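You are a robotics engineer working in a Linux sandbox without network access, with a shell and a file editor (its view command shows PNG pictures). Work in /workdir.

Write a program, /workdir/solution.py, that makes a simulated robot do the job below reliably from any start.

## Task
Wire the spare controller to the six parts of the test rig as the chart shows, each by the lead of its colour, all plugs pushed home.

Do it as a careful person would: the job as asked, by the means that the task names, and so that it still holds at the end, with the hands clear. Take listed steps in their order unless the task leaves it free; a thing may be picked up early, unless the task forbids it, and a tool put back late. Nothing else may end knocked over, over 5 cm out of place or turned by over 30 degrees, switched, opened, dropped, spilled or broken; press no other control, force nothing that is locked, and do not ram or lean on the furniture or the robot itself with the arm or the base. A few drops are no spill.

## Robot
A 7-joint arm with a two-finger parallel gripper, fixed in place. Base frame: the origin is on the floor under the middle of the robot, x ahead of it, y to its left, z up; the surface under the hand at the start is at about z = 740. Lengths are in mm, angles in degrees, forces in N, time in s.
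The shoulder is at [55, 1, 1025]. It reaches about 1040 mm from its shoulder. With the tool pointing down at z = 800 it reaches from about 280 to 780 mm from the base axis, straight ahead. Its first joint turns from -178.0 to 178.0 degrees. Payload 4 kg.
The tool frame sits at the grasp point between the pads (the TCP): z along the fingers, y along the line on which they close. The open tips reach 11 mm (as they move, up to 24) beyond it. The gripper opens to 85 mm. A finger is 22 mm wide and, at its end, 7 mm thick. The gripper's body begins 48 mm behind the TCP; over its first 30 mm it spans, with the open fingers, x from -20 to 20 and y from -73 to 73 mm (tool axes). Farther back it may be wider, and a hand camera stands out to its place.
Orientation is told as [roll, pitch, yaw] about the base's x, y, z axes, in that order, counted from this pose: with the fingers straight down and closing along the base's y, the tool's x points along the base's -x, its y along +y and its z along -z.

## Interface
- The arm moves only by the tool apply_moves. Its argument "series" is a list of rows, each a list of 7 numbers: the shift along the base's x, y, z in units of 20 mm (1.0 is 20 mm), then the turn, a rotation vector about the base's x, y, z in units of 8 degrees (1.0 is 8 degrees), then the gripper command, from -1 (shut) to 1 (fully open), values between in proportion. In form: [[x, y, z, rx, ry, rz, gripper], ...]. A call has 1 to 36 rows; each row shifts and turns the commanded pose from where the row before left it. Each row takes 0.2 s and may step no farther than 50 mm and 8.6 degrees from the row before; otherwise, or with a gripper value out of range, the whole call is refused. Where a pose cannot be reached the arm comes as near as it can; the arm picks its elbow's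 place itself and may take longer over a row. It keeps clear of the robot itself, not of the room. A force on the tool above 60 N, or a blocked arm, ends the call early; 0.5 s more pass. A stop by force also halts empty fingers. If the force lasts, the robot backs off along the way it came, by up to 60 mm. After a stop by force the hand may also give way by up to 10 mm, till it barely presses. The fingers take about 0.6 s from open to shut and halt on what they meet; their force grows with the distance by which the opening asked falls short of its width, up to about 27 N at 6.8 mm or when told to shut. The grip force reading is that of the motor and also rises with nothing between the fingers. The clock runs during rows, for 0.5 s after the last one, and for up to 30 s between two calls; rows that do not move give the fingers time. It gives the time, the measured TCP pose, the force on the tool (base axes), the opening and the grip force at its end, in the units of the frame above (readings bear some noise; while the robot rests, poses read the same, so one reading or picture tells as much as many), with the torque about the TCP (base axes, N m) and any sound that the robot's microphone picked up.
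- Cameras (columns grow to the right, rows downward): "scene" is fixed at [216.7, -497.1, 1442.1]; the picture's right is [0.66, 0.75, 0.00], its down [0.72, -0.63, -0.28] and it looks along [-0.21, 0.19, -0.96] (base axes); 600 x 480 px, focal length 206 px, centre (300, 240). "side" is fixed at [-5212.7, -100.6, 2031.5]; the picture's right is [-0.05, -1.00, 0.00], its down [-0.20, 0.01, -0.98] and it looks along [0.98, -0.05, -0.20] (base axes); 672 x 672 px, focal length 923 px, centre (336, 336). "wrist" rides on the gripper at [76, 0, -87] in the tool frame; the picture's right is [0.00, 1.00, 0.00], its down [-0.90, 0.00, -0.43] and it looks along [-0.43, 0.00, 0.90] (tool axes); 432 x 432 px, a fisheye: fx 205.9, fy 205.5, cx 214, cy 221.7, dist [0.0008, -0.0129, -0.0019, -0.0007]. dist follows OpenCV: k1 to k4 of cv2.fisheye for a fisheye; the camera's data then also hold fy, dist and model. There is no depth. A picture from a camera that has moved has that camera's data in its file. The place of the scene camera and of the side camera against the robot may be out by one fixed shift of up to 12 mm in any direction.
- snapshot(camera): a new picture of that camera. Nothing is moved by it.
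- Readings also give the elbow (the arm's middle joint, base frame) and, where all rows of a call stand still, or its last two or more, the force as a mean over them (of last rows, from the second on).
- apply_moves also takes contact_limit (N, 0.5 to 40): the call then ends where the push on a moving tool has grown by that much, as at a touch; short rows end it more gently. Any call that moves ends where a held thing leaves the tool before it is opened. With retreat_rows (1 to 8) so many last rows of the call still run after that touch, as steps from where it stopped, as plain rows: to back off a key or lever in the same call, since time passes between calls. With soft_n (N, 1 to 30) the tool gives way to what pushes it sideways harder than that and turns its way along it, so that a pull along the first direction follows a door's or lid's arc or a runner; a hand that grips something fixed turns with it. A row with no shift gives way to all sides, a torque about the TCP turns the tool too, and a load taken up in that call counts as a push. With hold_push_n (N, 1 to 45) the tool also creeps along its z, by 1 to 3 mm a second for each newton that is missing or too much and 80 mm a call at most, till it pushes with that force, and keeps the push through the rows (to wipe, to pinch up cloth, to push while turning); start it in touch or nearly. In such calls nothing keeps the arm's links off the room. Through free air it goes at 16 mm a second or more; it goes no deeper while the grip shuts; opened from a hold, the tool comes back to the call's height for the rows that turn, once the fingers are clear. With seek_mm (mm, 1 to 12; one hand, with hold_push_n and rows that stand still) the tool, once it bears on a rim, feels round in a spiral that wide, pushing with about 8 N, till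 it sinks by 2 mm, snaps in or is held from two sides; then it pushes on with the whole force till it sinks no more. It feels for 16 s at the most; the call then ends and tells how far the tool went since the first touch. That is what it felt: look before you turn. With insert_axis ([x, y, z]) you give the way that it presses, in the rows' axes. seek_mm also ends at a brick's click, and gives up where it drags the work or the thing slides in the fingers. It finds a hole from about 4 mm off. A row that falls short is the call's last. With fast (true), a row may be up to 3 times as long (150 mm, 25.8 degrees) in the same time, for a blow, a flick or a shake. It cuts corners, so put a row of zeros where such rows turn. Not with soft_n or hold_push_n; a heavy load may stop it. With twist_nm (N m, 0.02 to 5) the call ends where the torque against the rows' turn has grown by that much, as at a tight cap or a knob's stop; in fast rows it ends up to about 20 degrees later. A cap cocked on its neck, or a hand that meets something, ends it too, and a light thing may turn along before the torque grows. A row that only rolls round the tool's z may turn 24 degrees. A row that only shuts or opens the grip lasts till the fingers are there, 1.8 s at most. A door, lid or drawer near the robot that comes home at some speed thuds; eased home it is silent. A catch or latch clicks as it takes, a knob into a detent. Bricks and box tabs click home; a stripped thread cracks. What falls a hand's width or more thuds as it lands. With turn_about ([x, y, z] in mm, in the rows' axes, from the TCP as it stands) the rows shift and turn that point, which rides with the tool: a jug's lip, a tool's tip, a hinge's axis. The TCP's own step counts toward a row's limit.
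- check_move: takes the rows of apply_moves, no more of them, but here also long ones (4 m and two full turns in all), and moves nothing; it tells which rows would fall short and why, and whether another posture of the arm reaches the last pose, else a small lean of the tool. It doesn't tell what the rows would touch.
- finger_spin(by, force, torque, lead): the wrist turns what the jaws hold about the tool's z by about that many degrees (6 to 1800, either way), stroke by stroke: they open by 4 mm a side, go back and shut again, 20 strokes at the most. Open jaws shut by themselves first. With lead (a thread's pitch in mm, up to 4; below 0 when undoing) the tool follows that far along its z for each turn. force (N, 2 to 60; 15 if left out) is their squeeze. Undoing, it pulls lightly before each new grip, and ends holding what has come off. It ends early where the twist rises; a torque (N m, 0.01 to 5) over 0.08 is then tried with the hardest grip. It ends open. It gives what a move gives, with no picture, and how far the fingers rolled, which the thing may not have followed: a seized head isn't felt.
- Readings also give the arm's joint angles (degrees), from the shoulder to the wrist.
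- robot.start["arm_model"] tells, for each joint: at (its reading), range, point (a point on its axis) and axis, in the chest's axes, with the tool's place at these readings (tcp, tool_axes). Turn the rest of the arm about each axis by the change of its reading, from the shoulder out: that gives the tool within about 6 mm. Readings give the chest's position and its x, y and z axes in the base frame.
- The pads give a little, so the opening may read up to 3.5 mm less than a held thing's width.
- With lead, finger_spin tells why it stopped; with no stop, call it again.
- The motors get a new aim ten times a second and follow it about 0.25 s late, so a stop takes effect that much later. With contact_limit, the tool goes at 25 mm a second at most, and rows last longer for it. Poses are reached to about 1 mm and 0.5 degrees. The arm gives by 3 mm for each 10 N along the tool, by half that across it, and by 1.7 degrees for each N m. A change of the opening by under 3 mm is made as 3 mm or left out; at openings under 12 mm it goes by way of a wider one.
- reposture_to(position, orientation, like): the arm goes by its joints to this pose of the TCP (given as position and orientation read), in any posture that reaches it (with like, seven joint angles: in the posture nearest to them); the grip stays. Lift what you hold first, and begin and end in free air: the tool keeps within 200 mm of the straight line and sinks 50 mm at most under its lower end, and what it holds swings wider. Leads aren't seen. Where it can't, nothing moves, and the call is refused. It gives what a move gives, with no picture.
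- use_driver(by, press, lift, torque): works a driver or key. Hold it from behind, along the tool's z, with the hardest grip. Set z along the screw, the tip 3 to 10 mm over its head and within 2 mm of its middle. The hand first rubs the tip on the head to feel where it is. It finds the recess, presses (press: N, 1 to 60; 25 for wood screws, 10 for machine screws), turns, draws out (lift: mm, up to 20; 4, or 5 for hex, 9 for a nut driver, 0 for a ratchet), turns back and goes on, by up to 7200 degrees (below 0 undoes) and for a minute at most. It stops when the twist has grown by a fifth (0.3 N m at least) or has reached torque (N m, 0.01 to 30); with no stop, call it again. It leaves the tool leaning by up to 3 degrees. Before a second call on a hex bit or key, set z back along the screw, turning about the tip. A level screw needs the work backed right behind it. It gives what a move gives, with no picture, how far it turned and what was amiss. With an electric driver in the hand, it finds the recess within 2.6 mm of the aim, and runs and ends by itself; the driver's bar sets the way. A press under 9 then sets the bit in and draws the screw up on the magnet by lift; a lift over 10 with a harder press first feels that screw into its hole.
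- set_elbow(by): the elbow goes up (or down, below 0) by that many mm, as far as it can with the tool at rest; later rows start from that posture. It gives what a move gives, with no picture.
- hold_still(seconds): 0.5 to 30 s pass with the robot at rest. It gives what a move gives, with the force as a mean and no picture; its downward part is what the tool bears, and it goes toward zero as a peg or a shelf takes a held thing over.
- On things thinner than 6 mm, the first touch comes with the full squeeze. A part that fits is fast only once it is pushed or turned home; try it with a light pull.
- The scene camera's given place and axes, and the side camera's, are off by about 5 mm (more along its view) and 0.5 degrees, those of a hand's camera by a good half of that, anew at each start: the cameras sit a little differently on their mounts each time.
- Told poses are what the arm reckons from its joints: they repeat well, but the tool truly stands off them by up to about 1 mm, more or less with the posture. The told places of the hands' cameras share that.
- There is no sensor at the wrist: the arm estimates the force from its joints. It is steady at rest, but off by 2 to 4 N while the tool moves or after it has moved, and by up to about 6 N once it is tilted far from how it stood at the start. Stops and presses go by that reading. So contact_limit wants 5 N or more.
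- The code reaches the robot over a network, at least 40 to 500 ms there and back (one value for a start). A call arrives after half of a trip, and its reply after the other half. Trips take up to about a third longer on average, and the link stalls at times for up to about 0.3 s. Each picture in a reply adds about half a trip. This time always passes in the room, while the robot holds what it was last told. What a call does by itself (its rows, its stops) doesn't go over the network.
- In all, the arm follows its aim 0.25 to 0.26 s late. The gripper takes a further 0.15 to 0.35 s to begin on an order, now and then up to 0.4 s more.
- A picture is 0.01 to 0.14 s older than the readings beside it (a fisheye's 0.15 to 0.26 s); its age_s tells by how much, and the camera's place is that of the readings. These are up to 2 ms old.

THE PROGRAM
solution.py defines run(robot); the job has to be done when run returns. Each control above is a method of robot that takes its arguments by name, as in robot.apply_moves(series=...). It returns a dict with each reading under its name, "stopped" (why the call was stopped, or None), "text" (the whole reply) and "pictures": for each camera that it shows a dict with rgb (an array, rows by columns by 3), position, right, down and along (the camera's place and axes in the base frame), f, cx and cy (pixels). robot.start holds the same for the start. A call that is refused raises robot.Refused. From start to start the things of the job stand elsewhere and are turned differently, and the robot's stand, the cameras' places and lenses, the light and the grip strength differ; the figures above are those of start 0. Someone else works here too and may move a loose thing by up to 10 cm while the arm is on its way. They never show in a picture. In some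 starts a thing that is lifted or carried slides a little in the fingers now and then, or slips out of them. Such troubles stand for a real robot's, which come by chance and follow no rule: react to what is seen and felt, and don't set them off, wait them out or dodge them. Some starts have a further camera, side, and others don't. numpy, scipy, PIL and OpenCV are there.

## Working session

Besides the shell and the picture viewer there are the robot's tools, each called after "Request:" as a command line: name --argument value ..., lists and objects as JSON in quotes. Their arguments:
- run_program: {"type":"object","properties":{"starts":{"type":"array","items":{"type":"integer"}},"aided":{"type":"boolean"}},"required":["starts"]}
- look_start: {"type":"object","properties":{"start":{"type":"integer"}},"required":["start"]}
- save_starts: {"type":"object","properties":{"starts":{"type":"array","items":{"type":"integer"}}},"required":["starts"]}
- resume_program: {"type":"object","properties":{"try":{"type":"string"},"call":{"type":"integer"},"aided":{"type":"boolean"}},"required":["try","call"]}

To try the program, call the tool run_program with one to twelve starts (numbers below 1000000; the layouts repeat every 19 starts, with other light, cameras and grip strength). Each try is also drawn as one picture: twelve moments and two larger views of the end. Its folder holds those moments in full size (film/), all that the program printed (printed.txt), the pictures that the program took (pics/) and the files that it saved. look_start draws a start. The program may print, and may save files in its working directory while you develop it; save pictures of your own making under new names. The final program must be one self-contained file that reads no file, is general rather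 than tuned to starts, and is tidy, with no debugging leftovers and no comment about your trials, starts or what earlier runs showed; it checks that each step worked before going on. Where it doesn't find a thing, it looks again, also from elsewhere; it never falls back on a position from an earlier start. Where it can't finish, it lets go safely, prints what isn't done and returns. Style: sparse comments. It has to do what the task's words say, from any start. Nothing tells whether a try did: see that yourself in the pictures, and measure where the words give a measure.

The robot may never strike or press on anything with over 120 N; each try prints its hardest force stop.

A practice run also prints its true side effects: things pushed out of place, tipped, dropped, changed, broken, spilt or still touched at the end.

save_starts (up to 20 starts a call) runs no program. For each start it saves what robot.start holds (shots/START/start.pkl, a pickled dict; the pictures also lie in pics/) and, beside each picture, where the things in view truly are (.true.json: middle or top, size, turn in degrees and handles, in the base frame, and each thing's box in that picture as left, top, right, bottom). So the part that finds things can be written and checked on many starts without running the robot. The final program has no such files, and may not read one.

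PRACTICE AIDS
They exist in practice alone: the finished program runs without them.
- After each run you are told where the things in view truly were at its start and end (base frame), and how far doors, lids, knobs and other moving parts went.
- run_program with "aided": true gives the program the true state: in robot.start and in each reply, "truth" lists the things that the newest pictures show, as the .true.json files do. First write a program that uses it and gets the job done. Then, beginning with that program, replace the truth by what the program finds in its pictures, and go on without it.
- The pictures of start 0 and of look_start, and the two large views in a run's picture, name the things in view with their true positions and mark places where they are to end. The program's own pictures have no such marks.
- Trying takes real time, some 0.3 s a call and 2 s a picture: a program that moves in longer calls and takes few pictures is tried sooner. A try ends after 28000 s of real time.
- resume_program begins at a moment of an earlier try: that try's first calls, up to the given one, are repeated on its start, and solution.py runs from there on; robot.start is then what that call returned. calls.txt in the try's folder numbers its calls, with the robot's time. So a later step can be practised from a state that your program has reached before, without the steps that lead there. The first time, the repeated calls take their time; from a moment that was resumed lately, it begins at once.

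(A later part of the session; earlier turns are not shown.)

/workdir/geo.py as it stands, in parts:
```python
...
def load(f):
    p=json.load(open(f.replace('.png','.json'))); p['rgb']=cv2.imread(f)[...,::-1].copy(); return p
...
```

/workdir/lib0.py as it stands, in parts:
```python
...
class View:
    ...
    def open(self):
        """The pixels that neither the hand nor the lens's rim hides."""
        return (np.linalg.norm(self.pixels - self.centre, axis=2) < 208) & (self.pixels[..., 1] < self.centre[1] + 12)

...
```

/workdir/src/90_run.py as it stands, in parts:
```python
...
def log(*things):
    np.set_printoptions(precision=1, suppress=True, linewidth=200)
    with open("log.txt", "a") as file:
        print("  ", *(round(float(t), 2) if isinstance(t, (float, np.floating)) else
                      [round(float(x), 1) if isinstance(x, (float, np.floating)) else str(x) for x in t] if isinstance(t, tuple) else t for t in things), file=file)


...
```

Request:
run_program --starts '[58,59,61,63,65,67,68,70,72,73,74,93]'

```text
start 58: the program ran to its end; ended at 1306 s after 666 calls; force stops 0; side effects: none; picture: runs/026_start58/film.png
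truly, at the start (base frame, mm): blue lead middle [547.0, 391.0, 743.0]; blue plug middle [513.0, 664.0, 746.0], turned -171.0 degrees; blue plug middle [573.0, 119.0, 746.0], turned 4.0 degrees; red lead middle [342.0, 180.0, 743.0]; red plug middle [336.0, 456.0, 746.0], turned 145.0 degrees; red plug middle [348.0, -95.0, 746.0], turned 151.0 degrees; orange lead middle [512.0, 260.0, 743.0]; orange plug middle [571.0, 528.0, 746.0], turned 64.0 degrees; orange plug middle [477.0, -13.0, 746.0], turned 151.0 degrees; yellow lead middle [380.0, 255.0, 743.0]; yellow plug middle [386.0, 531.0, 746.0], turned 21.0 degrees; yellow plug middle [374.0, -21.0, 746.0], turned 147.0 degrees; green lead middle [555.0, 186.0, 744.0]; green plug middle [549.0, 461.0, 750.0], turned 150.0 degrees; green plug middle [544.0, -91.0, 746.0], turned 16.0 degrees; white lead middle [455.0, 109.0, 743.0]
truly, at the end (base frame, mm): blue lead middle [481.0, 462.0, 757.0]; blue plug middle [615.0, 517.0, 785.0], turned 13.0 degrees; blue plug middle [615.0, 350.0, 784.0], turned -124.0 degrees; red lead middle [491.0, 456.0, 762.0]; red plug middle [616.0, 306.0, 785.0], turned -175.0 degrees; orange lead middle [482.0, 343.0, 757.0]; orange plug middle [615.0, 427.0, 785.0], turned -18.0 degrees; orange plug middle [615.0, 263.0, 784.0], turned 102.0 degrees; yellow lead middle [484.0, 93.0, 760.0]; yellow plug middle [616.0, 218.0, 785.0], turned -22.0 degrees; yellow plug middle [616.0, -37.0, 784.0], turned -148.0 degrees; green lead middle [480.0, 90.0, 757.0]; green plug middle [618.0, 174.0, 785.0], turned 83.0 degrees; green plug middle [618.0, 53.0, 785.0], turned -159.0 degrees; white lead middle [500.0, 39.0, 758.0]; white plug middle [618.0, 130.0, 785.0], turned 1.0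 degrees
Planning anew: there is no room for the fingers.
Planning anew: there is no room for the fingers.
Planning anew: there is no room for the fingers.
Planning anew: there is no room for the fingers.
Planning anew: there is no room for the fingers.
Planning anew: there is no room for the fingers.
All six leads are wired as the chart shows, and every plug is home.

start 59: the program ran to its end; ended at 1058 s after 671 calls; force stops 0; side effects: none; picture: runs/026_start59/film.png
truly, at the start (base frame, mm): blue lead middle [456.0, 332.0, 743.0]; blue plug middle [413.0, 603.0, 746.0], turned -166.0 degrees; blue plug middle [466.0, 58.0, 749.0], turned 8.0 degrees; red lead middle [406.0, 277.0, 743.0]; red plug middle [361.0, 5.0, 746.0], turned 172.0 degrees; orange lead middle [521.0, 204.0, 743.0]; orange plug middle [536.0, 480.0, 746.0], turned 93.0 degrees; orange plug middle [504.0, -71.0, 746.0], turned 24.0 degrees; yellow lead middle [327.0, 46.0, 743.0]; yellow plug middle [342.0, 321.0, 746.0], turned 19.0 degrees; yellow plug middle [311.0, -229.0, 746.0], turned 145.0 degrees; green lead middle [468.0, 96.0, 743.0]; green plug middle [441.0, 371.0, 746.0], turned 13.0 degrees; green plug middle [499.0, -179.0, 746.0], turned -164.0 degrees; white lead middle [496.0, 19.0, 744.0]; white plug middle [547.0, 288.0, 746.0], turned -175.0 degrees
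truly, at the end (base frame, mm): blue lead middle [432.0, 359.0, 759.0]; blue plug middle [566.0, 467.0, 785.0], turned 66.0 degrees; blue plug middle [566.0, 300.0, 785.0], turned 167.0 degrees; red lead middle [442.0, 407.0, 760.0]; red plug middle [566.0, 256.0, 785.0], turned -149.0 degrees; orange lead middle [430.0, 277.0, 758.0]; orange plug middle [566.0, 377.0, 785.0], turned 53.0 degrees; orange plug middle [566.0, 212.0, 784.0], turned 145.0 degrees; yellow lead middle [434.0, 41.0, 761.0]; yellow plug middle [566.0, 168.0, 784.0], turned 16.0 degrees; yellow plug middle [566.0, -87.0, 785.0], turned -107.0 degrees; green lead middle [429.0, 43.0, 758.0]; green plug middle [568.0, 124.0, 785.0], turned -58.0 degrees; green plug middle [568.0, 3.0, 785.0], turned -132.0 degrees; white lead middle [440.0, -45.0, 754.0]; white plug middle [568.0, 80.0, 784.0], turned -73.0 degrees
Planning anew: there is no room for the fingers.
Planning anew: the fingers shut to 0.0 mm.
Planning anew: there is no room for the fingers.
Planning anew: there is no room for the fingers.
All six leads are wired as the chart shows, and every plug is home.

start 61: the program ran to its end; ended at 1184 s after 727 calls; force stops 0; side effects: none; picture: runs/026_start61/film.png
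truly, at the start (base frame, mm): blue lead middle [452.0, 369.0, 743.0]; blue plug middle [383.0, 635.0, 746.0], turned 147.0 degrees; blue plug middle [562.0, 121.0, 746.0], turned -50.0 degrees; red lead middle [379.0, 280.0, 743.0]; red plug middle [348.0, 547.0, 746.0], turned -163.0 degrees; red plug middle [361.0, 5.0, 746.0], turned 134.0 degrees; orange lead middle [494.0, 155.0, 743.0]; orange plug middle [487.0, 430.0, 746.0], turned -173.0 degrees; orange plug middle [511.0, -120.0, 746.0], turned -38.0 degrees; yellow lead middle [341.0, 216.0, 743.0]; yellow plug middle [340.0, 491.0, 746.0], turned 9.0 degrees; yellow plug middle [347.0, -60.0, 746.0], turned 147.0 degrees; green lead middle [502.0, 45.0, 743.0]; green plug middle [531.0, 321.0, 746.0], turned -4.0 degrees; green plug middle [474.0, -231.0, 746.0], turned 179.0 degrees; white lead middle [340.0, 184.0, 743.0]
truly, at the end (base frame, mm): blue lead middle [433.0, 396.0, 756.0]; blue plug middle [566.0, 467.0, 785.0], turned -82.0 degrees; blue plug middle [566.0, 300.0, 785.0], turned -115.0 degrees; red lead middle [469.0, 430.0, 760.0]; red plug middle [566.0, 256.0, 785.0], turned 159.0 degrees; orange lead middle [438.0, 269.0, 758.0]; orange plug middle [566.0, 377.0, 785.0], turned -90.0 degrees; orange plug middle [566.0, 212.0, 785.0], turned -148.0 degrees; yellow lead middle [434.0, 44.0, 760.0]; yellow plug middle [566.0, 168.0, 785.0], turned 38.0 degrees; yellow plug middle [566.0, -87.0, 785.0], turned 120.0 degrees; green lead middle [432.0, 94.0, 758.0]; green plug middle [568.0, 124.0, 785.0], turned 77.0 degrees; green plug middle [568.0, 3.0, 785.0], turned -159.0 degrees; white lead middle [434.0, -53.0, 759.0]; white plug middle [568.0, 80.0, 785.0], turned -65.0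 degrees
Planning anew: the arm stopped short.
Planning anew: there is no room for the fingers.
Planning anew: there is no room for the fingers.
Planning anew: there is no room for the fingers.
Planning anew: there is no room for the fingers.
Planning anew: there is no room for the fingers.
All six leads are wired as the chart shows, and every plug is home.

start 63: the program ran to its end; ended at 943 s after 612 calls; force stops 0; side effects: none; picture: runs/026_start63/film.png
truly, at the start (base frame, mm): blue lead middle [376.0, 276.0, 743.0]; blue plug middle [387.0, 552.0, 746.0], turned 79.0 degrees; blue plug middle [365.0, 1.0, 746.0], turned 156.0 degrees; red lead middle [296.0, 273.0, 743.0]; red plug middle [325.0, 545.0, 746.0], turned 172.0 degrees; red plug middle [264.0, 2.0, 746.0], turned 18.0 degrees; orange lead middle [475.0, 356.0, 743.0]; orange plug middle [465.0, 631.0, 746.0], turned 53.0 degrees; orange plug middle [482.0, 81.0, 746.0], turned 103.0 degrees; yellow lead middle [326.0, 190.0, 743.0]; yellow plug middle [286.0, 457.0, 746.0], turned 28.0 degrees; yellow plug middle [295.0, -79.0, 746.0], turned 162.0 degrees; green lead middle [385.0, 168.0, 743.0]; green plug middle [402.0, 445.0, 746.0], turned 2.0 degrees; green plug middle [369.0, -110.0, 746.0], turned 171.0 degrees; white lead middle [443.0, 123.0, 743.0]
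truly, at the end (base frame, mm): blue lead middle [380.0, 448.0, 757.0]; blue plug middle [515.0, 517.0, 785.0], turned -102.0 degrees; blue plug middle [515.0, 350.0, 784.0], turned 161.0 degrees; red lead middle [391.0, 457.0, 760.0]; red plug middle [515.0, 607.0, 785.0], turned 97.0 degrees; red plug middle [515.0, 306.0, 784.0], turned -138.0 degrees; orange lead middle [416.0, 282.0, 760.0]; orange plug middle [515.0, 427.0, 785.0], turned 76.0 degrees; orange plug middle [516.0, 262.0, 785.0], turned 105.0 degrees; yellow lead middle [384.0, 93.0, 759.0]; yellow plug middle [516.0, 218.0, 785.0], turned 64.0 degrees; green lead middle [425.0, 57.0, 758.0]; green plug middle [518.0, 174.0, 785.0], turned 13.0 degrees; green plug middle [518.0, 53.0, 785.0], turned 133.0 degrees; white lead middle [394.0, 35.0, 758.0]; white plug middle [518.0, 130.0, 785.0], turned 26.0 degrees
Planning anew: the arm stopped short.
Planning anew: there is no room for the fingers.
Planning anew: there is no room for the fingers.
Planning anew: the arm stopped short.
All six leads are wired as the chart shows, and every plug is home.

start 65: the program ran to its end; ended at 1105 s after 681 calls; force stops 0; side effects: none; picture: runs/026_start65/film.png
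truly, at the start (base frame, mm): blue lead middle [469.0, 483.0, 743.0]; blue plug middle [442.0, 758.0, 746.0], turned 99.0 degrees; blue plug middle [496.0, 209.0, 746.0], turned 159.0 degrees; red lead middle [297.0, 391.0, 743.0]; red plug middle [319.0, 666.0, 746.0], turned 139.0 degrees; red plug middle [275.0, 116.0, 746.0], turned 145.0 degrees; orange lead middle [420.0, 362.0, 743.0]; orange plug middle [411.0, 638.0, 746.0], turned 117.0 degrees; orange plug middle [429.0, 87.0, 746.0], turned 87.0 degrees; yellow lead middle [257.0, 342.0, 743.0]; yellow plug middle [279.0, 617.0, 746.0], turned 18.0 degrees; yellow plug middle [235.0, 67.0, 746.0], turned 144.0 degrees; green lead middle [466.0, 213.0, 743.0]; green plug middle [453.0, 491.0, 746.0], turned 7.0 degrees; green plug middle [478.0, -64.0, 746.0], turned 178.0 degrees; white lead middle [365.0, 273.0, 743.0]
truly, at the end (base frame, mm): blue lead middle [397.0, 479.0, 756.0]; blue plug middle [515.0, 617.0, 785.0], turned 79.0 degrees; blue plug middle [515.0, 450.0, 785.0], turned 180.0 degrees; red lead middle [392.0, 557.0, 759.0]; red plug middle [515.0, 406.0, 784.0], turned -180.0 degrees; orange lead middle [438.0, 459.0, 759.0]; orange plug middle [515.0, 527.0, 784.0], turned -89.0 degrees; orange plug middle [515.0, 362.0, 785.0], turned -164.0 degrees; yellow lead middle [406.0, 217.0, 763.0]; yellow plug middle [516.0, 318.0, 785.0], turned 47.0 degrees; yellow plug middle [516.0, 63.0, 785.0], turned 92.0 degrees; green lead middle [378.0, 194.0, 757.0]; green plug middle [518.0, 274.0, 785.0], turned 76.0 degrees; green plug middle [518.0, 153.0, 785.0], turned 157.0 degrees; white lead middle [387.0, 91.0, 758.0]; white plug middle [518.0, 230.0, 785.0], turned 62.0 degrees
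Planning anew: the plug is not to be seen there.
Planning anew: the fingers shut to 0.0 mm.
Planning anew: the arm stopped short.
Planning anew: there is no room for the fingers.
Planning anew: the fingers shut to 0.0 mm.
All six leads are wired as the chart shows, and every plug is home.

start 67: the program ran to its end; ended at 866 s after 534 calls; force stops 0; side effects: none; picture: runs/026_start67/film.png
truly, at the start (base frame, mm): blue lead middle [404.0, 300.0, 743.0]; blue plug middle [396.0, 575.0, 746.0], turned 162.0 degrees; blue plug middle [422.0, 26.0, 746.0], turned 7.0 degrees; red lead middle [355.0, 371.0, 743.0]; red plug middle [383.0, 644.0, 746.0], turned 72.0 degrees; red plug middle [349.0, 96.0, 746.0], turned 109.0 degrees; orange lead middle [506.0, 376.0, 743.0]; orange plug middle [464.0, 649.0, 746.0], turned 111.0 degrees; orange plug middle [548.0, 104.0, 746.0], turned 94.0 degrees; yellow lead middle [302.0, 208.0, 743.0]; yellow plug middle [337.0, 480.0, 746.0], turned -7.0 degrees; yellow plug middle [288.0, -66.0, 746.0], turned 176.0 degrees; green lead middle [474.0, 101.0, 743.0]; green plug middle [459.0, 379.0, 746.0], turned 8.0 degrees; green plug middle [489.0, -177.0, 746.0], turned 177.0 degrees; white lead middle [422.0, 269.0, 743.0]
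truly, at the end (base frame, mm): blue lead middle [431.0, 442.0, 757.0]; blue plug middle [565.0, 517.0, 785.0], turned 28.0 degrees; blue plug middle [566.0, 350.0, 785.0], turned -153.0 degrees; red lead middle [442.0, 455.0, 760.0]; red plug middle [565.0, 607.0, 785.0], turned 82.0 degrees; red plug middle [565.0, 306.0, 785.0], turned 135.0 degrees; orange lead middle [463.0, 292.0, 760.0]; orange plug middle [565.0, 427.0, 785.0], turned -17.0 degrees; orange plug middle [565.0, 262.0, 784.0], turned -91.0 degrees; yellow lead middle [434.0, 92.0, 760.0]; yellow plug middle [566.0, 218.0, 785.0], turned -3.0 degrees; green lead middle [494.0, 96.0, 754.0]; green plug middle [568.0, 174.0, 785.0], turned 50.0 degrees; green plug middle [568.0, 53.0, 785.0], turned -141.0 degrees; white lead middle [434.0, 2.0, 758.0]; white plug middle [568.0, 130.0, 785.0], turned 22.0 degrees
Planning anew: the plug would not go in.
All six leads are wired as the chart shows, and every plug is home.

start 68: the program ran to its end; ended at 1120 s after 698 calls; force stops 1, the hardest at 60 N; side effects: none; picture: runs/026_start68/film.png
truly, at the start (base frame, mm): blue lead middle [464.0, 200.0, 743.0]; blue plug middle [462.0, 476.0, 746.0], turned 73.0 degrees; blue plug middle [468.0, -76.0, 746.0], turned 130.0 degrees; red lead middle [448.0, 407.0, 743.0]; red plug middle [446.0, 682.0, 746.0], turned 135.0 degrees; red plug middle [450.0, 131.0, 746.0], turned 155.0 degrees; orange lead middle [552.0, 377.0, 743.0]; orange plug middle [520.0, 651.0, 746.0], turned 122.0 degrees; orange plug middle [583.0, 103.0, 746.0], turned 91.0 degrees; yellow lead middle [441.0, 103.0, 743.0]; yellow plug middle [446.0, 377.0, 746.0], turned 4.0 degrees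; yellow plug middle [471.0, -171.0, 746.0], turned 155.0 degrees; green lead middle [516.0, 203.0, 743.0]; green plug middle [500.0, 480.0, 746.0], turned 8.0 degrees; green plug middle [531.0, -75.0, 746.0], turned 178.0 degrees; white lead middle [385.0, 274.0, 743.0]
truly, at the end (base frame, mm): blue lead middle [488.0, 409.0, 757.0]; blue plug middle [615.0, 517.0, 785.0], turned 79.0 degrees; blue plug middle [616.0, 350.0, 785.0], turned 142.0 degrees; red lead middle [493.0, 453.0, 761.0]; red plug middle [615.0, 607.0, 785.0], turned 87.0 degrees; red plug middle [616.0, 306.0, 785.0], turned 105.0 degrees; orange lead middle [483.0, 322.0, 756.0]; orange plug middle [616.0, 427.0, 785.0], turned 85.0 degrees; orange plug middle [616.0, 262.0, 785.0], turned 136.0 degrees; yellow lead middle [484.0, 93.0, 760.0]; yellow plug middle [616.0, 218.0, 785.0], turned 2.0 degrees; yellow plug middle [616.0, -37.0, 785.0], turned -168.0 degrees; green lead middle [488.0, 147.0, 756.0]; green plug middle [618.0, 53.0, 785.0], turned -156.0 degrees; white lead middle [484.0, 7.0, 759.0]; white plug middle [618.0, 130.0, 785.0], turned 10.0 degrees
Planning anew: there is no room for the fingers.
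Planning anew: there is no room for the fingers.
Planning anew: there is no room for the fingers.
Planning anew: there is no room for the fingers.
Planning anew: there is no room for the fingers.
Planning anew: the plug would not go in.
Planning anew: the plug would not go in.
All six leads are wired as the chart shows, and every plug is home.

start 70: the program ran to its end; ended at 1353 s after 741 calls; force stops 0; side effects: none; picture: runs/026_start70/film.png
truly, at the start (base frame, mm): blue lead middle [314.0, -404.0, 744.0]; blue plug middle [589.0, -424.0, 746.0], turned 175.0 degrees; blue plug middle [39.0, -385.0, 746.0], turned -99.0 degrees; red lead middle [436.0, -239.0, 743.0]; red plug middle [707.0, -280.0, 746.0], turned 84.0 degrees; red plug middle [165.0, -193.0, 746.0], turned 44.0 degrees; orange lead middle [488.0, -412.0, 744.0]; orange plug middle [763.0, -418.0, 746.0], turned -89.0 degrees; orange plug middle [213.0, -413.0, 747.0], turned 123.0 degrees; yellow lead middle [277.0, -230.0, 743.0]; yellow plug middle [550.0, -215.0, 746.0], turned -77.0 degrees; yellow plug middle [4.0, -218.0, 746.0], turned 19.0 degrees; green lead middle [399.0, -373.0, 743.0]; green plug middle [669.0, -335.0, 746.0], turned -79.0 degrees; green plug middle [136.0, -442.0, 746.0], turned 98.0 degrees; white lead middle [177.0, -337.0, 743.0]
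truly, at the end (base frame, mm): blue lead middle [476.0, -358.0, 758.0]; blue plug middle [617.0, -466.0, 785.0], turned -41.0 degrees; blue plug middle [450.0, -466.0, 785.0], turned 119.0 degrees; red lead middle [555.0, -342.0, 759.0]; red plug middle [707.0, -466.0, 785.0], turned -4.0 degrees; red plug middle [406.0, -465.0, 784.0], turned 69.0 degrees; orange lead middle [429.0, -333.0, 756.0]; orange plug middle [527.0, -466.0, 784.0], turned -106.0 degrees; orange plug middle [362.0, -466.0, 784.0], turned 84.0 degrees; yellow lead middle [193.0, -334.0, 760.0]; yellow plug middle [318.0, -466.0, 785.0], turned -88.0 degrees; yellow plug middle [63.0, -466.0, 785.0], turned 173.0 degrees; green lead middle [177.0, -337.0, 755.0]; green plug middle [274.0, -468.0, 785.0], turned -63.0 degrees; green plug middle [153.0, -468.0, 785.0], turned 20.0 degrees; white lead middle [79.0, -342.0, 758.0]
Planning anew: there is no room for the fingers.
Planning anew: the plug would not go in.
Planning anew: there is no room for the fingers.
Planning anew: there is no room for the fingers.
Planning anew: there is no room for the fingers.
All six leads are wired as the chart shows, and every plug is home.

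start 72: the program ran to its end; ended at 1244 s after 717 calls; force stops 0; side effects: none; picture: runs/026_start72/film.png
truly, at the start (base frame, mm): blue lead middle [498.0, 317.0, 743.0]; blue plug middle [441.0, 583.0, 746.0], turned -179.0 degrees; blue plug middle [553.0, 52.0, 746.0], turned 7.0 degrees; red lead middle [426.0, 228.0, 743.0]; red plug middle [442.0, 503.0, 746.0], turned 3.0 degrees; red plug middle [409.0, -48.0, 746.0], turned 135.0 degrees; orange lead middle [585.0, 154.0, 743.0]; orange plug middle [591.0, 430.0, 746.0], turned 105.0 degrees; orange plug middle [579.0, -122.0, 746.0], turned 84.0 degrees; yellow lead middle [383.0, -12.0, 743.0]; yellow plug middle [378.0, 264.0, 746.0], turned 23.0 degrees; yellow plug middle [389.0, -288.0, 746.0], turned 149.0 degrees; green lead middle [497.0, 174.0, 743.0]; green plug middle [496.0, 449.0, 746.0], turned -9.0 degrees; green plug middle [493.0, -103.0, 746.0], turned -171.0 degrees; white lead middle [465.0, 17.0, 743.0]
truly, at the end (base frame, mm): blue lead middle [514.0, 345.0, 764.0]; blue plug middle [616.0, 417.0, 785.0], turned 60.0 degrees; blue plug middle [616.0, 250.0, 784.0], turned 170.0 degrees; red lead middle [495.0, 364.0, 758.0]; red plug middle [616.0, 206.0, 785.0], turned -180.0 degrees; orange lead middle [501.0, 187.0, 764.0]; orange plug middle [615.0, 327.0, 784.0], turned -90.0 degrees; orange plug middle [615.0, 162.0, 784.0], turned -101.0 degrees; yellow lead middle [484.0, -23.0, 763.0]; yellow plug middle [616.0, 118.0, 785.0], turned 17.0 degrees; yellow plug middle [616.0, -137.0, 785.0], turned 130.0 degrees; green lead middle [482.0, 6.0, 758.0]; green plug middle [618.0, 74.0, 785.0], turned 50.0 degrees; green plug middle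 [618.0, -47.0, 785.0], turned -149.0 degrees; white lead middle [548.0, -58.0, 771.0]; white plug middle [618.0, 30.0, 784.0], turned 90.0 degrees
Planning anew: the arm stopped short.
Planning anew: the plug would not go in.
Planning anew: there is no room for the fingers.
Planning anew: the plug would not go in.
Planning anew: the arm stopped short.
Planning anew: there is no room for the fingers.
Planning anew: the plug would not go in.
All six leads are wired as the chart shows, and every plug is home.

start 73: the program ran to its end; ended at 969 s after 608 calls; force stops 0; side effects: none; picture: runs/026_start73/film.png
truly, at the start (base frame, mm): blue lead middle [534.0, 313.0, 743.0]; blue plug middle [550.0, 588.0, 746.0], turned 33.0 degrees; blue plug middle [500.0, 40.0, 746.0], turned -101.0 degrees; red lead middle [349.0, 306.0, 743.0]; red plug middle [334.0, 581.0, 746.0], turned 148.0 degrees; red plug middle [364.0, 31.0, 746.0], turned 141.0 degrees; orange lead middle [504.0, 261.0, 743.0]; orange plug middle [479.0, 535.0, 746.0], turned 114.0 degrees; orange plug middle [528.0, -14.0, 746.0], turned 10.0 degrees; yellow lead middle [338.0, 129.0, 743.0]; yellow plug middle [324.0, 404.0, 746.0], turned 22.0 degrees; yellow plug middle [352.0, -146.0, 746.0], turned 152.0 degrees; green lead middle [488.0, 74.0, 743.0]; green plug middle [465.0, 351.0, 746.0], turned 10.0 degrees; green plug middle [510.0, -203.0, 746.0], turned 178.0 degrees; white lead middle [374.0, 232.0, 743.0]
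truly, at the end (base frame, mm): blue lead middle [511.0, 394.0, 758.0]; blue plug middle [566.0, 517.0, 785.0], turned 135.0 degrees; blue plug middle [565.0, 351.0, 785.0], turned 114.0 degrees; red lead middle [442.0, 461.0, 758.0]; red plug middle [565.0, 607.0, 785.0], turned 89.0 degrees; red plug middle [565.0, 307.0, 785.0], turned 166.0 degrees; orange lead middle [496.0, 294.0, 761.0]; orange plug middle [565.0, 428.0, 785.0], turned -92.0 degrees; orange plug middle [565.0, 262.0, 785.0], turned 137.0 degrees; yellow lead middle [434.0, 93.0, 761.0]; yellow plug middle [566.0, 218.0, 785.0], turned -11.0 degrees; yellow plug middle [566.0, -37.0, 785.0], turned -165.0 degrees; green lead middle [433.0, 82.0, 758.0]; green plug middle [568.0, 174.0, 785.0], turned -16.0 degrees; green plug middle [568.0, 53.0, 785.0], turned 124.0 degrees; white lead middle [434.0, 5.0, 760.0]
Planning anew: there is no room for the fingers.
Planning anew: there is no room for the fingers.
Planning anew: there is no room for the fingers.
Planning anew: there is no room for the fingers.
Planning anew: there is no room for the fingers.
All six leads are wired as the chart shows, and every plug is home.

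start 74: the program ran to its end; ended at 961 s after 555 calls; force stops 0; side effects: none; picture: runs/026_start74/film.png
truly, at the start (base frame, mm): blue lead middle [433.0, 231.0, 743.0]; blue plug middle [388.0, 499.0, 746.0], turned 15.0 degrees; blue plug middle [482.0, -35.0, 746.0], turned 0.0 degrees; red lead middle [247.0, 203.0, 743.0]; red plug middle [246.0, 478.0, 746.0], turned 143.0 degrees; red plug middle [248.0, -73.0, 746.0], turned 150.0 degrees; orange lead middle [447.0, 240.0, 743.0]; orange plug middle [444.0, 514.0, 746.0], turned 171.0 degrees; orange plug middle [446.0, -34.0, 746.0], turned 175.0 degrees; yellow lead middle [287.0, 89.0, 743.0]; yellow plug middle [300.0, 365.0, 746.0], turned 44.0 degrees; yellow plug middle [272.0, -186.0, 746.0], turned 126.0 degrees; green lead middle [418.0, 140.0, 744.0]; green plug middle [468.0, 407.0, 746.0], turned -39.0 degrees; green plug middle [398.0, -131.0, 746.0], turned -161.0 degrees; white lead middle [317.0, 158.0, 743.0]
truly, at the end (base frame, mm): blue lead middle [395.0, 343.0, 757.0]; blue plug middle [516.0, 300.0, 785.0], turned 107.0 degrees; red lead middle [391.0, 410.0, 760.0]; red plug middle [516.0, 256.0, 785.0], turned -167.0 degrees; orange lead middle [453.0, 256.0, 760.0]; orange plug middle [515.0, 377.0, 785.0], turned -90.0 degrees; orange plug middle [516.0, 212.0, 785.0], turned 137.0 degrees; yellow lead middle [384.0, 41.0, 759.0]; yellow plug middle [516.0, 168.0, 784.0], turned 4.0 degrees; yellow plug middle [516.0, -87.0, 784.0], turned -136.0 degrees; green lead middle [391.0, 14.0, 758.0]; green plug middle [518.0, 124.0, 784.0], turned 39.0 degrees; green plug middle [518.0, 3.0, 785.0], turned -161.0 degrees; white lead middle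 [385.0, -35.0, 760.0]; white plug middle [518.0, 80.0, 784.0], turned 7.0 degrees; white plug middle [518.0, -177.0, 785.0], turned -115.0 degrees
Planning anew: the plug is not to be seen there.
All six leads are wired as the chart shows, and every plug is home.

start 93: the program ran to its end; ended at 903 s after 522 calls; force stops 0; side effects: none; picture: runs/026_start93/film.png
truly, at the start (base frame, mm): blue lead middle [433.0, 231.0, 743.0]; blue plug middle [388.0, 499.0, 746.0], turned 15.0 degrees; blue plug middle [482.0, -35.0, 746.0], turned 0.0 degrees; red lead middle [247.0, 203.0, 743.0]; red plug middle [246.0, 478.0, 746.0], turned 143.0 degrees; red plug middle [248.0, -73.0, 746.0], turned 150.0 degrees; orange lead middle [447.0, 240.0, 743.0]; orange plug middle [444.0, 514.0, 746.0], turned 171.0 degrees; orange plug middle [446.0, -34.0, 746.0], turned 175.0 degrees; yellow lead middle [287.0, 89.0, 743.0]; yellow plug middle [300.0, 365.0, 746.0], turned 44.0 degrees; yellow plug middle [272.0, -186.0, 746.0], turned 126.0 degrees; green lead middle [418.0, 140.0, 744.0]; green plug middle [468.0, 407.0, 746.0], turned -39.0 degrees; green plug middle [398.0, -131.0, 746.0], turned -161.0 degrees; white lead middle [317.0, 158.0, 743.0]
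truly, at the end (base frame, mm): blue lead middle [426.0, 334.0, 757.0]; blue plug middle [515.0, 467.0, 784.0], turned -7.0 degrees; blue plug middle [515.0, 300.0, 784.0], turned -177.0 degrees; red lead middle [392.0, 410.0, 758.0]; red plug middle [516.0, 256.0, 785.0], turned 165.0 degrees; orange lead middle [471.0, 260.0, 761.0]; orange plug middle [515.0, 377.0, 784.0], turned -89.0 degrees; orange plug middle [516.0, 212.0, 785.0], turned 178.0 degrees; yellow lead middle [384.0, 40.0, 759.0]; yellow plug middle [516.0, 168.0, 784.0], turned 1.0 degrees; yellow plug middle [516.0, -87.0, 785.0], turned 166.0 degrees; green lead middle [388.0, 20.0, 757.0]; green plug middle [518.0, 124.0, 784.0], turned -1.0 degrees; green plug middle [518.0, 3.0, 784.0], turned -146.0 degrees; white lead middle [386.0, -39.0, 760.0]; white plug middle [518.0, 80.0, 785.0], turned 18.0 degrees
All six leads are wired as the chart shows, and every plug is home.
```

```bash
cd /workdir; cat > inc.py <<'E'
import re,glob,sys
n=0
for d in sorted(glob.glob(f'runs/{sys.argv[1]}_*')):
    t=open(d+'/log.txt').read()
    for s in re.split(r'\nT ',t)[1:]:
        m=re.search(r'push (\[.*?\]) (\[.*?\]) (\S+)',s)
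        n+=bool(m)
        if m and m[3]!='True':
            g=re.search(r'pinch (\S+) (\S+)',s); c=re.search(r'close .*?(\[[-\d. ]+\]).*?, (\S+), (\S+)\]',s)
            h=re.search(r'hole (.*)',s); w=re.findall(r'way (.*)',s)[-1]
            print(d[-2:],s.split()[0],s.split()[1],'grip',g[1],g[2],'at',c[1],'pitch',c[3],w,h[1],'stop',m[1],'OK' if 'TROUBLE' not in s else '--')
            for l in s.split('\n'):
                if re.match(r'\s*(seek|rock|relax)',l): print('      ',l.strip()[:70])
        elif 'stopped short' in s or 'POP' in s:
            print(d[-2:],'!!',re.sub(r'\s+',' ',s)[:30],'DRAG' if 'drag plan' in s else 'CARRY','...',re.sub(r'\s+',' ',s[s.find('TROUBLE'):])[38:130], 'POP' in s)
print(n)
E
python3 inc.py 026
```

```text
61 !! 187.3 green port 5 ['green', ' DRAG ...  None []  False
63 !! 92.5 orange port 3 ['orange',  DRAG ...  None []  False
63 !! 403.2 green port 5 ['green', ' CARRY ...  stopped in row 9: the held thing left the tool; the commanded pose is now the measured one  False
65 491.7 white grip 12.0 26.9 at [-145.9 -342.8    7.9] pitch 3.4 False 0 meat probe 0.0 [ 2.6  0.7 -0. ] stop [-6.4 -0.1 -0.7] OK
       seek [  10.3 -366.5   44.4] 15.23 False stopped in row 13: the force o
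       rock 0 [  10.5 -366.6   43.7] 13.7 [-21.5   1.6   7.9] False
       rock 4 [  12.1 -366.7   45.2] 19.23 [-22.9   1.5  11. ] False
       rock -4 [  17.6 -366.8   44. ] 11.23 [-22.9  -0.3   7.9] True
       relax [  17.8 -366.8   44.3] [-5.1 -1.7  1.6]
65 !! 585.1 white port 6 ['white', ' CARRY ...  stopped in row 1: the held thing left the tool; the commanded pose is now the measured one  False
67 265.7 blue grip 12.0 30.6 at [-159.  -214.     6.2] pitch 0.9 True 0 port 1 0.0 [ 0.2  0.4 -0. ] stop [-3.4 -0.4 -1.5] --
       seek [  5.9 109.7  42.7] 8.0 False stopped in row 13: the force on the
       rock 0 [  7.  109.6  42.3] 6.3 [-24.   -6.    8.1] False
       rock 4 [  7.4 109.9  42.6] 12.0 [-24.4  -4.4   9.9] False
       rock -4 [  9.2 109.7  42.8] 5.0 [-24.1  -6.4   8.7] False
       rock 8 [ 19.  111.3  50. ] 16.0 [-25.5  -4.4  21.8] False
68 860.9 white grip 12.5 37.7 at [-283.4 -338.1    7.8] pitch 3.7 False 0 meat probe 0.0 [ 0.2  0.1 -0. ] stop [ 2.8 -0.2 -1.9] --
       seek [  16.2 -367.    42.5] 12.9 False
       rock 0 [  16.3 -367.    42.5] 12.9 [-27.4   2.5   5.7] False
       rock 4 [  16.4 -366.9   44. ] 16.9 [-28.   -0.3   8.1] False
       rock -4 [  15.9 -367.    41.5] 8.9 [-27.5   1.9   3.2] False
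       rock 8 [  16.6 -367.    45.2] 20.9 [-27.6   3.8   9.8] False
       rock -8 [  15.7 -367.    39.4] 5.0 [-29.    1.5  -1.4] False
       relax [  15.8 -367.    39.7] [-5.8 -2.8 -5.6]
68 919.0 white grip 12.2 37.7 at [-287.  -335.9    8.4] pitch 4.2 False 0 meat probe 0.0 [-0.2  0.2 -0. ] stop [ 2.3 -0.   0.7] --
70 139.4 orange grip 13.6 27.1 at [-111.  -129.8    5.7] pitch -0.6 True 24 port 3 0.0 [-0.3  0.1 -0. ] stop [ 3.9 -0.5  2.5] --
70 774.1 green grip 12.0 27.5 at [-191.  -323.3    6.4] pitch 0.9 True 24 pit sensor 0.0 [-0.1  0.3 -0. ] stop [-14.    0.3  -3.1] OK
       seek [  12.5 -188.2   38.8] -1.5 True stopped in row 4: it sank and be
       relax [  12.7 -188.1   39.1] [-6.9  0.6  2.4]
72 !! 234.5 blue port 1 ['blue', '[- DRAG ...  None []  False
72 275.8 blue grip 12.8 27.9 at [-108.4   93.1    7.8] pitch -2.6 False 0 port 1 0.0 [ 1.4  0.1 -0. ] stop [-4.8  1.  -3.5] --
       seek [  5.9 111.1  40.8] 13.1 False stopped in row 13: the force on th
       rock 0 [  6.6 111.1  39.8] 11.8 [-21.5  -5.7   8.9] False
       rock 4 [  8.5 111.1  39.4] 17.1 [-21.1  -4.8   8.9] False
       rock -4 [  8.7 111.   37. ] 9.1 [-20.4  -2.5   3.5] False
       rock 8 [ 10.7 110.8  38.4] 21.1 [-21.1  -5.1   6.3] False
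       rock -8 [  8.9 111.   34.9] 5.1 [-22.1  -2.6   0.6] False
       relax [  8.7 111.   34.7] [-4.3  0.9 -3.8]
72 419.8 orange grip 12.1 27.8 at [-242.3 -285.3    7.5] pitch 1.1 True 0 port 3 0.0 [ 0.5 -0.  -0. ] stop [-5.5  1.  -2.7] --
       seek [ 4.2 22.9 41.7] 8.3 False stopped in row 12: the force on the to
       rock 0 [ 4.9 23.1 41. ] 6.9 [-21.3  -1.2   6.7] False
       rock 4 [ 6.8 22.9 40.9] 12.3 [-21.7  -1.6   7.6] False
       rock -4 [ 7.4 23.  39.3] 5.0 [-22.8  -1.3   5.1] False
       rock 8 [10.9 22.8 40.3] 16.3 [-20.8  -2.8   7.9] False
       rock -8 [10.9 23.  37.6] 5.0 [-23.3  -1.3   2.7] False
       relax [10.6 23.1 37.3] [-6.5 -1.1 -2.9]
72 !! 484.8 orange port 3 ['orange', CARRY ...  stopped in row 6: the held thing left the tool; the commanded pose is now the measured one  False
72 869.0 white grip 12.3 27.5 at [-222.3  -40.6    4.5] pitch 1.8 False 40 port 6 0.0 [ 0.8  0.  -0. ] stop [ 2.9  0.4 -0.4] --
       seek [  17.7 -109.4   44.6] 15.18 False stopped in row 18: the force o
       rock 0 [  17.9 -109.5   43.6] 13.8 [-21.1  -0.4   8.4] False
       rock 4 [  18.3 -109.4   46.1] 19.18 [-20.8   0.9  12.6] False
       rock -4 [  17.9 -109.4   43.3] 11.18 [-21.8   0.2   6.7] False
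       rock 8 [  18.4 -109.8   47.2] 23.18 [-21.6   0.   13.9] False
       rock -8 [  17.4 -109.6   40.9] 7.18 [-22.7  -0.3   3.2] False
       relax [  17.6 -109.5   41.3] [-5.5  0.2 -1.7]
151
```

```bash
cd /workdir && awk '/^ *T 860/,/^ *T 1020/' runs/026_start68/log.txt | cut -c1-250 | head -60; awk '$2>855 && $2<1000' runs/026_start68/calls.txt | awk '{printf "%s:%s:%s ", $1,$2,substr($4,1,4)}'; echo; ls runs/026_start68 ; cat runs/026_start68/printed.txt | head -20; python3 - <<'E'
import glob,json
for p in sorted(glob.glob('/workdir/runs/026_start68/pics/*_wrist.json'),key=lambda p:int(p.split('/')[-1].split('_')[0]))[-60:]:
    j=json.load(open(p)); print(p.split('/')[-1][:3],[round(x) for x in j['position']],end=' | ')
E
```

```text
T 860.9 white meat probe ['white', '[-283.4 -339.5    6. ]', -51.3, 0.0] True  hidden []
   close ['white', '[-283.4 -338.1    7.8]', -49.9, 3.7] 0.02
   way False 0
   pinch 12.5 37.7 [ 0.3  0.3 -0.4] [1.3 1.2 0.9]
   nose [-13.4  -1.1  28.6] ['[-284.6 -329.3   31.6]', -49.7, 15.5, -8.8]
   hole meat probe 0.0 [ 0.2  0.1 -0. ]
   push [ 2.8 -0.2 -1.9] [-26.    2.5   5.3] False
   seek [  16.2 -367.    42.5] 12.9 False 
   rock 0 [  16.3 -367.    42.5] 12.9 [-27.4   2.5   5.7] False
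   rock 4 [  16.4 -366.9   44. ] 16.9 [-28.   -0.3   8.1] False
   rock -4 [  15.9 -367.    41.5] 8.9 [-27.5   1.9   3.2] False
   rock 8 [  16.6 -367.    45.2] 20.9 [-27.6   3.8   9.8] False
   rock -8 [  15.7 -367.    39.4] 5.0 [-29.    1.5  -1.4] False
   relax [  15.8 -367.    39.7] [-5.8 -2.8 -5.6]
   carry failed the plug would not go in None 12.2 ['[ -39.6 -366.9   74. ]', -0.2, 6.1, 0.4]
   TROUBLE Stuck('the plug would not go in') None []
   
T 919.0 white meat probe ['white', '[-287.2 -337.6    6. ]', -51.5, 0.0] True  hidden []
   close ['white', '[-287.  -335.9    8.4]', -49.0, 4.2] 0.02
   way False 0
   pinch 12.2 37.7 [-0.1  0.3  0. ] [ 1.3 -0.  -0.3]
   nose [-13.3  -0.6  29. ] ['[-288.8 -327.    32.3]', -49.0, 16.5, -9.0]
   hole meat probe 0.0 [-0.2  0.2 -0. ]
   push [ 2.3 -0.   0.7] [ 0.7 -0.7  0.8] False
   carry failed the plug would not go in None 0.0 ['[ -47.4 -365.9   70.2]', 0.1, 15.1, -0.1]
   TROUBLE Stuck('the plug would not go in') None []
   
T 959.3 white meat probe ['white', '[ -26.9 -367.3    6. ]', -4.7, 0.0] True  hidden []
   close ['white', '[ -29.3 -366.6    6.9]', -4.5, 3.8] 0.04
   way False 0
   pinch 12.2 37.7 [ 0.5 -0.5  0.5] [ 0.7 -0.8 -0.3]
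   nose [-13.1   0.6  26.3] ['[ -36.  -366.7   28. ]', -4.8, 15.0, 0.1]
   hole meat probe 0.0 [ 0.   0.3 -0. ]
   push [-3.4  0.1 -0.8] [-1.1 -0.8 -0.9] True
   
T 989.0 check auger
   pinch 12.2 37.8 [ 0.1  0.  -0.1] [ 0.6 -0.2  0.7]
   press 6.02 [ 1.4 -2.   0.7] []
   
T 1000.5 check pit sensor
   pinch 12.2 38.0 [0.5 0.6 0.3] [ 0.   0.2 -0.4]
   press 7.38 [-26.2   0.4   3.7] []
   
T 1012.2 check port 6
   pinch 12.2 38.3 [-0.8 -0.1  0.1] [-0.5 -1.1  0.7]
   press 6.31 [-27.5  -2.5   4.6] []
   
T 1023.4 check port 5
   pinch 12.2 37.9 [-0.2 -0.3 -0.5] [0.6 0.4 0.9]
   press 7.09 [-24.6  -2.7   7. ] []
   
T 1034.9 check port 4
   pinch 12.2 37.9 [-0.1  0.6  0.2] [ 0.2 -0.3 -0.4]
   press 6.87 [-24.6  -2.4   6.4] []
   
T 1046.5 check port 3
   pinch 12.2 37.5 [-0.4  0.5  0.2] [ 0.3 -1.8  0.7]
   press 6.34 [-24.9  -2.8   5.7] []
   
T 1057.8 check port 2
516:855.2:snap 517:857.7:appl 518:858.3:snap 519:860.9:appl 520:861.4:snap 521:866.8:appl 522:867.3:snap 523:868.8:appl 524:869.3:snap 525:870.1:appl 526:870.6:snap 527:872.0:appl 528:872.8:appl 529:874.4:appl 530:875.9:appl 531:876.4:snap 532:877.4:set_ 533:878.1:appl 534:880.5:appl 535:881.9:set_ 536:882.9:appl 537:883.4:snap 538:884.8:appl 539:885.3:snap 540:886.1:appl 541:886.6:snap 542:890.9:appl 543:892.6:appl 544:894.4:appl 545:896.4:appl 546:898.3:appl 547:900.5:appl 548:901.9:appl 549:903.4:appl 550:904.4:appl 551:907.2:appl 552:908.8:appl 553:909.8:appl 554:912.8:appl 555:913.3:snap 556:915.9:appl 557:916.4:snap 558:919.0:appl 559:919.5:snap 560:924.9:appl 561:925.4:snap 562:926.4:appl 563:926.9:snap 564:928.2:appl 565:929.0:appl 566:930.4:appl 567:932.1:appl 568:932.6:snap 569:933.9:appl 570:934.8:set_ 571:936.0:appl 572:937.3:set_ 573:939.5:appl 574:940.0:snap 575:941.4:appl 576:941.9:snap 577:942.7:appl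 578:943.2:snap 579:945.9:appl 580:947.5:appl 581:949.3:appl 582:950.2:appl 583:951.8:appl 584:952.3:snap 585:955.5:appl 586:956.1:snap 587:959.3:appl 588:959.8:snap 589:965.5:appl 590:966.0:snap 591:967.8:appl 592:968.3:snap 593:969.5:appl 594:970.0:snap 595:972.3:appl 596:973.0:appl 597:974.4:appl 598:976.0:appl 599:976.5:snap 600:977.3:appl 601:979.0:appl 602:979.5:snap 603:980.8:appl 604:981.3:snap 605:982.1:appl 606:982.6:snap 607:986.4:appl 608:988.0:appl 609:989.0:appl 610:990.5:appl 611:991.0:snap 612:992.0:appl 613:993.6:appl 614:995.1:appl 615:998.0:appl 616:999.5:appl 
calls.txt
film
film.png
log.txt
pics
printed.txt
solution.py
Planning anew: there is no room for the fingers.
Planning anew: there is no room for the fingers.
Planning anew: there is no room for the fingers.
Planning anew: there is no room for the fingers.
Planning anew: there is no room for the fingers.
Planning anew: the plug would not go in.
Planning anew: the plug would not go in.
All six leads are wired as the chart shows, and every plug is home.
510 [427, -61, 1020] | 512 [426, 240, 1020] | 516 [426, 550, 1020] | 518 [503, -75, 887] | 520 [383, -122, 887] | 522 [444, -99, 887] | 527 [444, -100, 832] | 530 [415, -37, 891] | 532 [490, -37, 870] | 534 [499, -37, 872] | 540 [427, -61, 1020] | 542 [426, 241, 1020] | 544 [424, 549, 1020] | 546 [455, 429, 888] | 548 [330, 463, 887] | 550 [393, 447, 887] | 555 [392, 446, 833] | 558 [410, 128, 893] | 560 [484, 130, 872] | 562 [493, 130, 872] | 567 [427, -62, 1020] | 570 [426, 239, 1020] | 572 [424, 550, 1020] | 574 [344, 31, 888] | 576 [265, -31, 889] | 578 [293, -9, 889] | 583 [291, -10, 835] | 589 [412, -127, 895] | 591 [487, -127, 874] | 593 [495, -128, 874] | 608 [427, -11, 1020] | 610 [426, 290, 1020] | 612 [425, 560, 1021] | 614 [339, 32, 890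] | 616 [289, -7, 890] | 621 [285, -7, 834] | 627 [411, -127, 894] | 629 [486, -128, 873] | 631 [495, -127, 874] | 638 [427, -111, 1019] | 640 [427, 189, 1020] | 642 [425, 501, 1022] | 644 [504, -54, 887] | 646 [494, -183, 887] | 648 [499, -119, 887] | 653 [499, -119, 833] | 656 [412, -129, 892] | 658 [486, -127, 871] | 660 [496, -127, 871] | 665 [503, -39, 907] | 674 [502, 52, 907] | 682 [501, 129, 907] | 690 [503, 173, 908] | 698 [503, 217, 908] | 706 [503, 261, 909] | 715 [503, 305, 908] | 723 [502, 348, 908] | 731 [503, 425, 908] | 739 [501, 517, 908] | 747 [501, 568, 902] | 
```

```bash
cd /workdir && cat > cv.py <<'E'
"""cv.py run:pic ... : crops round the fingers"""
import sys,cv2,glob,numpy as np
ims=[]
for a in sys.argv[1:]:
    d,ks=a.split(':')
    for k in ks.split(','):
        f=f'runs/{d}/pics/{int(k):03d}_wrist.png'
        im=cv2.resize(np.clip(cv2.imread(f)[160:320,135:295]*1.35,0,255).astype(np.uint8),None,fx=2.4,fy=2.4,interpolation=cv2.INTER_CUBIC)
        cv2.putText(im,f'{d[-2:]}:{k}',(3,18),0,0.6,(0,255,255),1); ims.append(im)
c=4
while len(ims)%c: ims.append(ims[0]*0)
cv2.imwrite('v/a.png',np.vstack([np.hstack(ims[i:i+c]) for i in range(0,len(ims),c)]))
E
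python3 cv.py 026_start68:583,589,591,593,621,627,629,631,653,656,658,660; sed -n '/^ *T 989/,$p' runs/026_start68/log.txt | grep press
```

```text
   press 6.02 [ 1.4 -2.   0.7] []
   press 7.38 [-26.2   0.4   3.7] []
   press 6.31 [-27.5  -2.5   4.6] []
   press 7.09 [-24.6  -2.7   7. ] []
   press 6.87 [-24.6  -2.4   6.4] []
   press 6.34 [-24.9  -2.8   5.7] []
   press 6.32 [-26.7  -6.1   5.5] []
   press 5.6 [-26.2  -6.    4.6] []
   press 7.03 [-25.3  -7.9   4. ] []
   press 5.79 [-24.3  -9.2   5.8] []
   press 1.63 [-25.  -12.6   5.1] []
```

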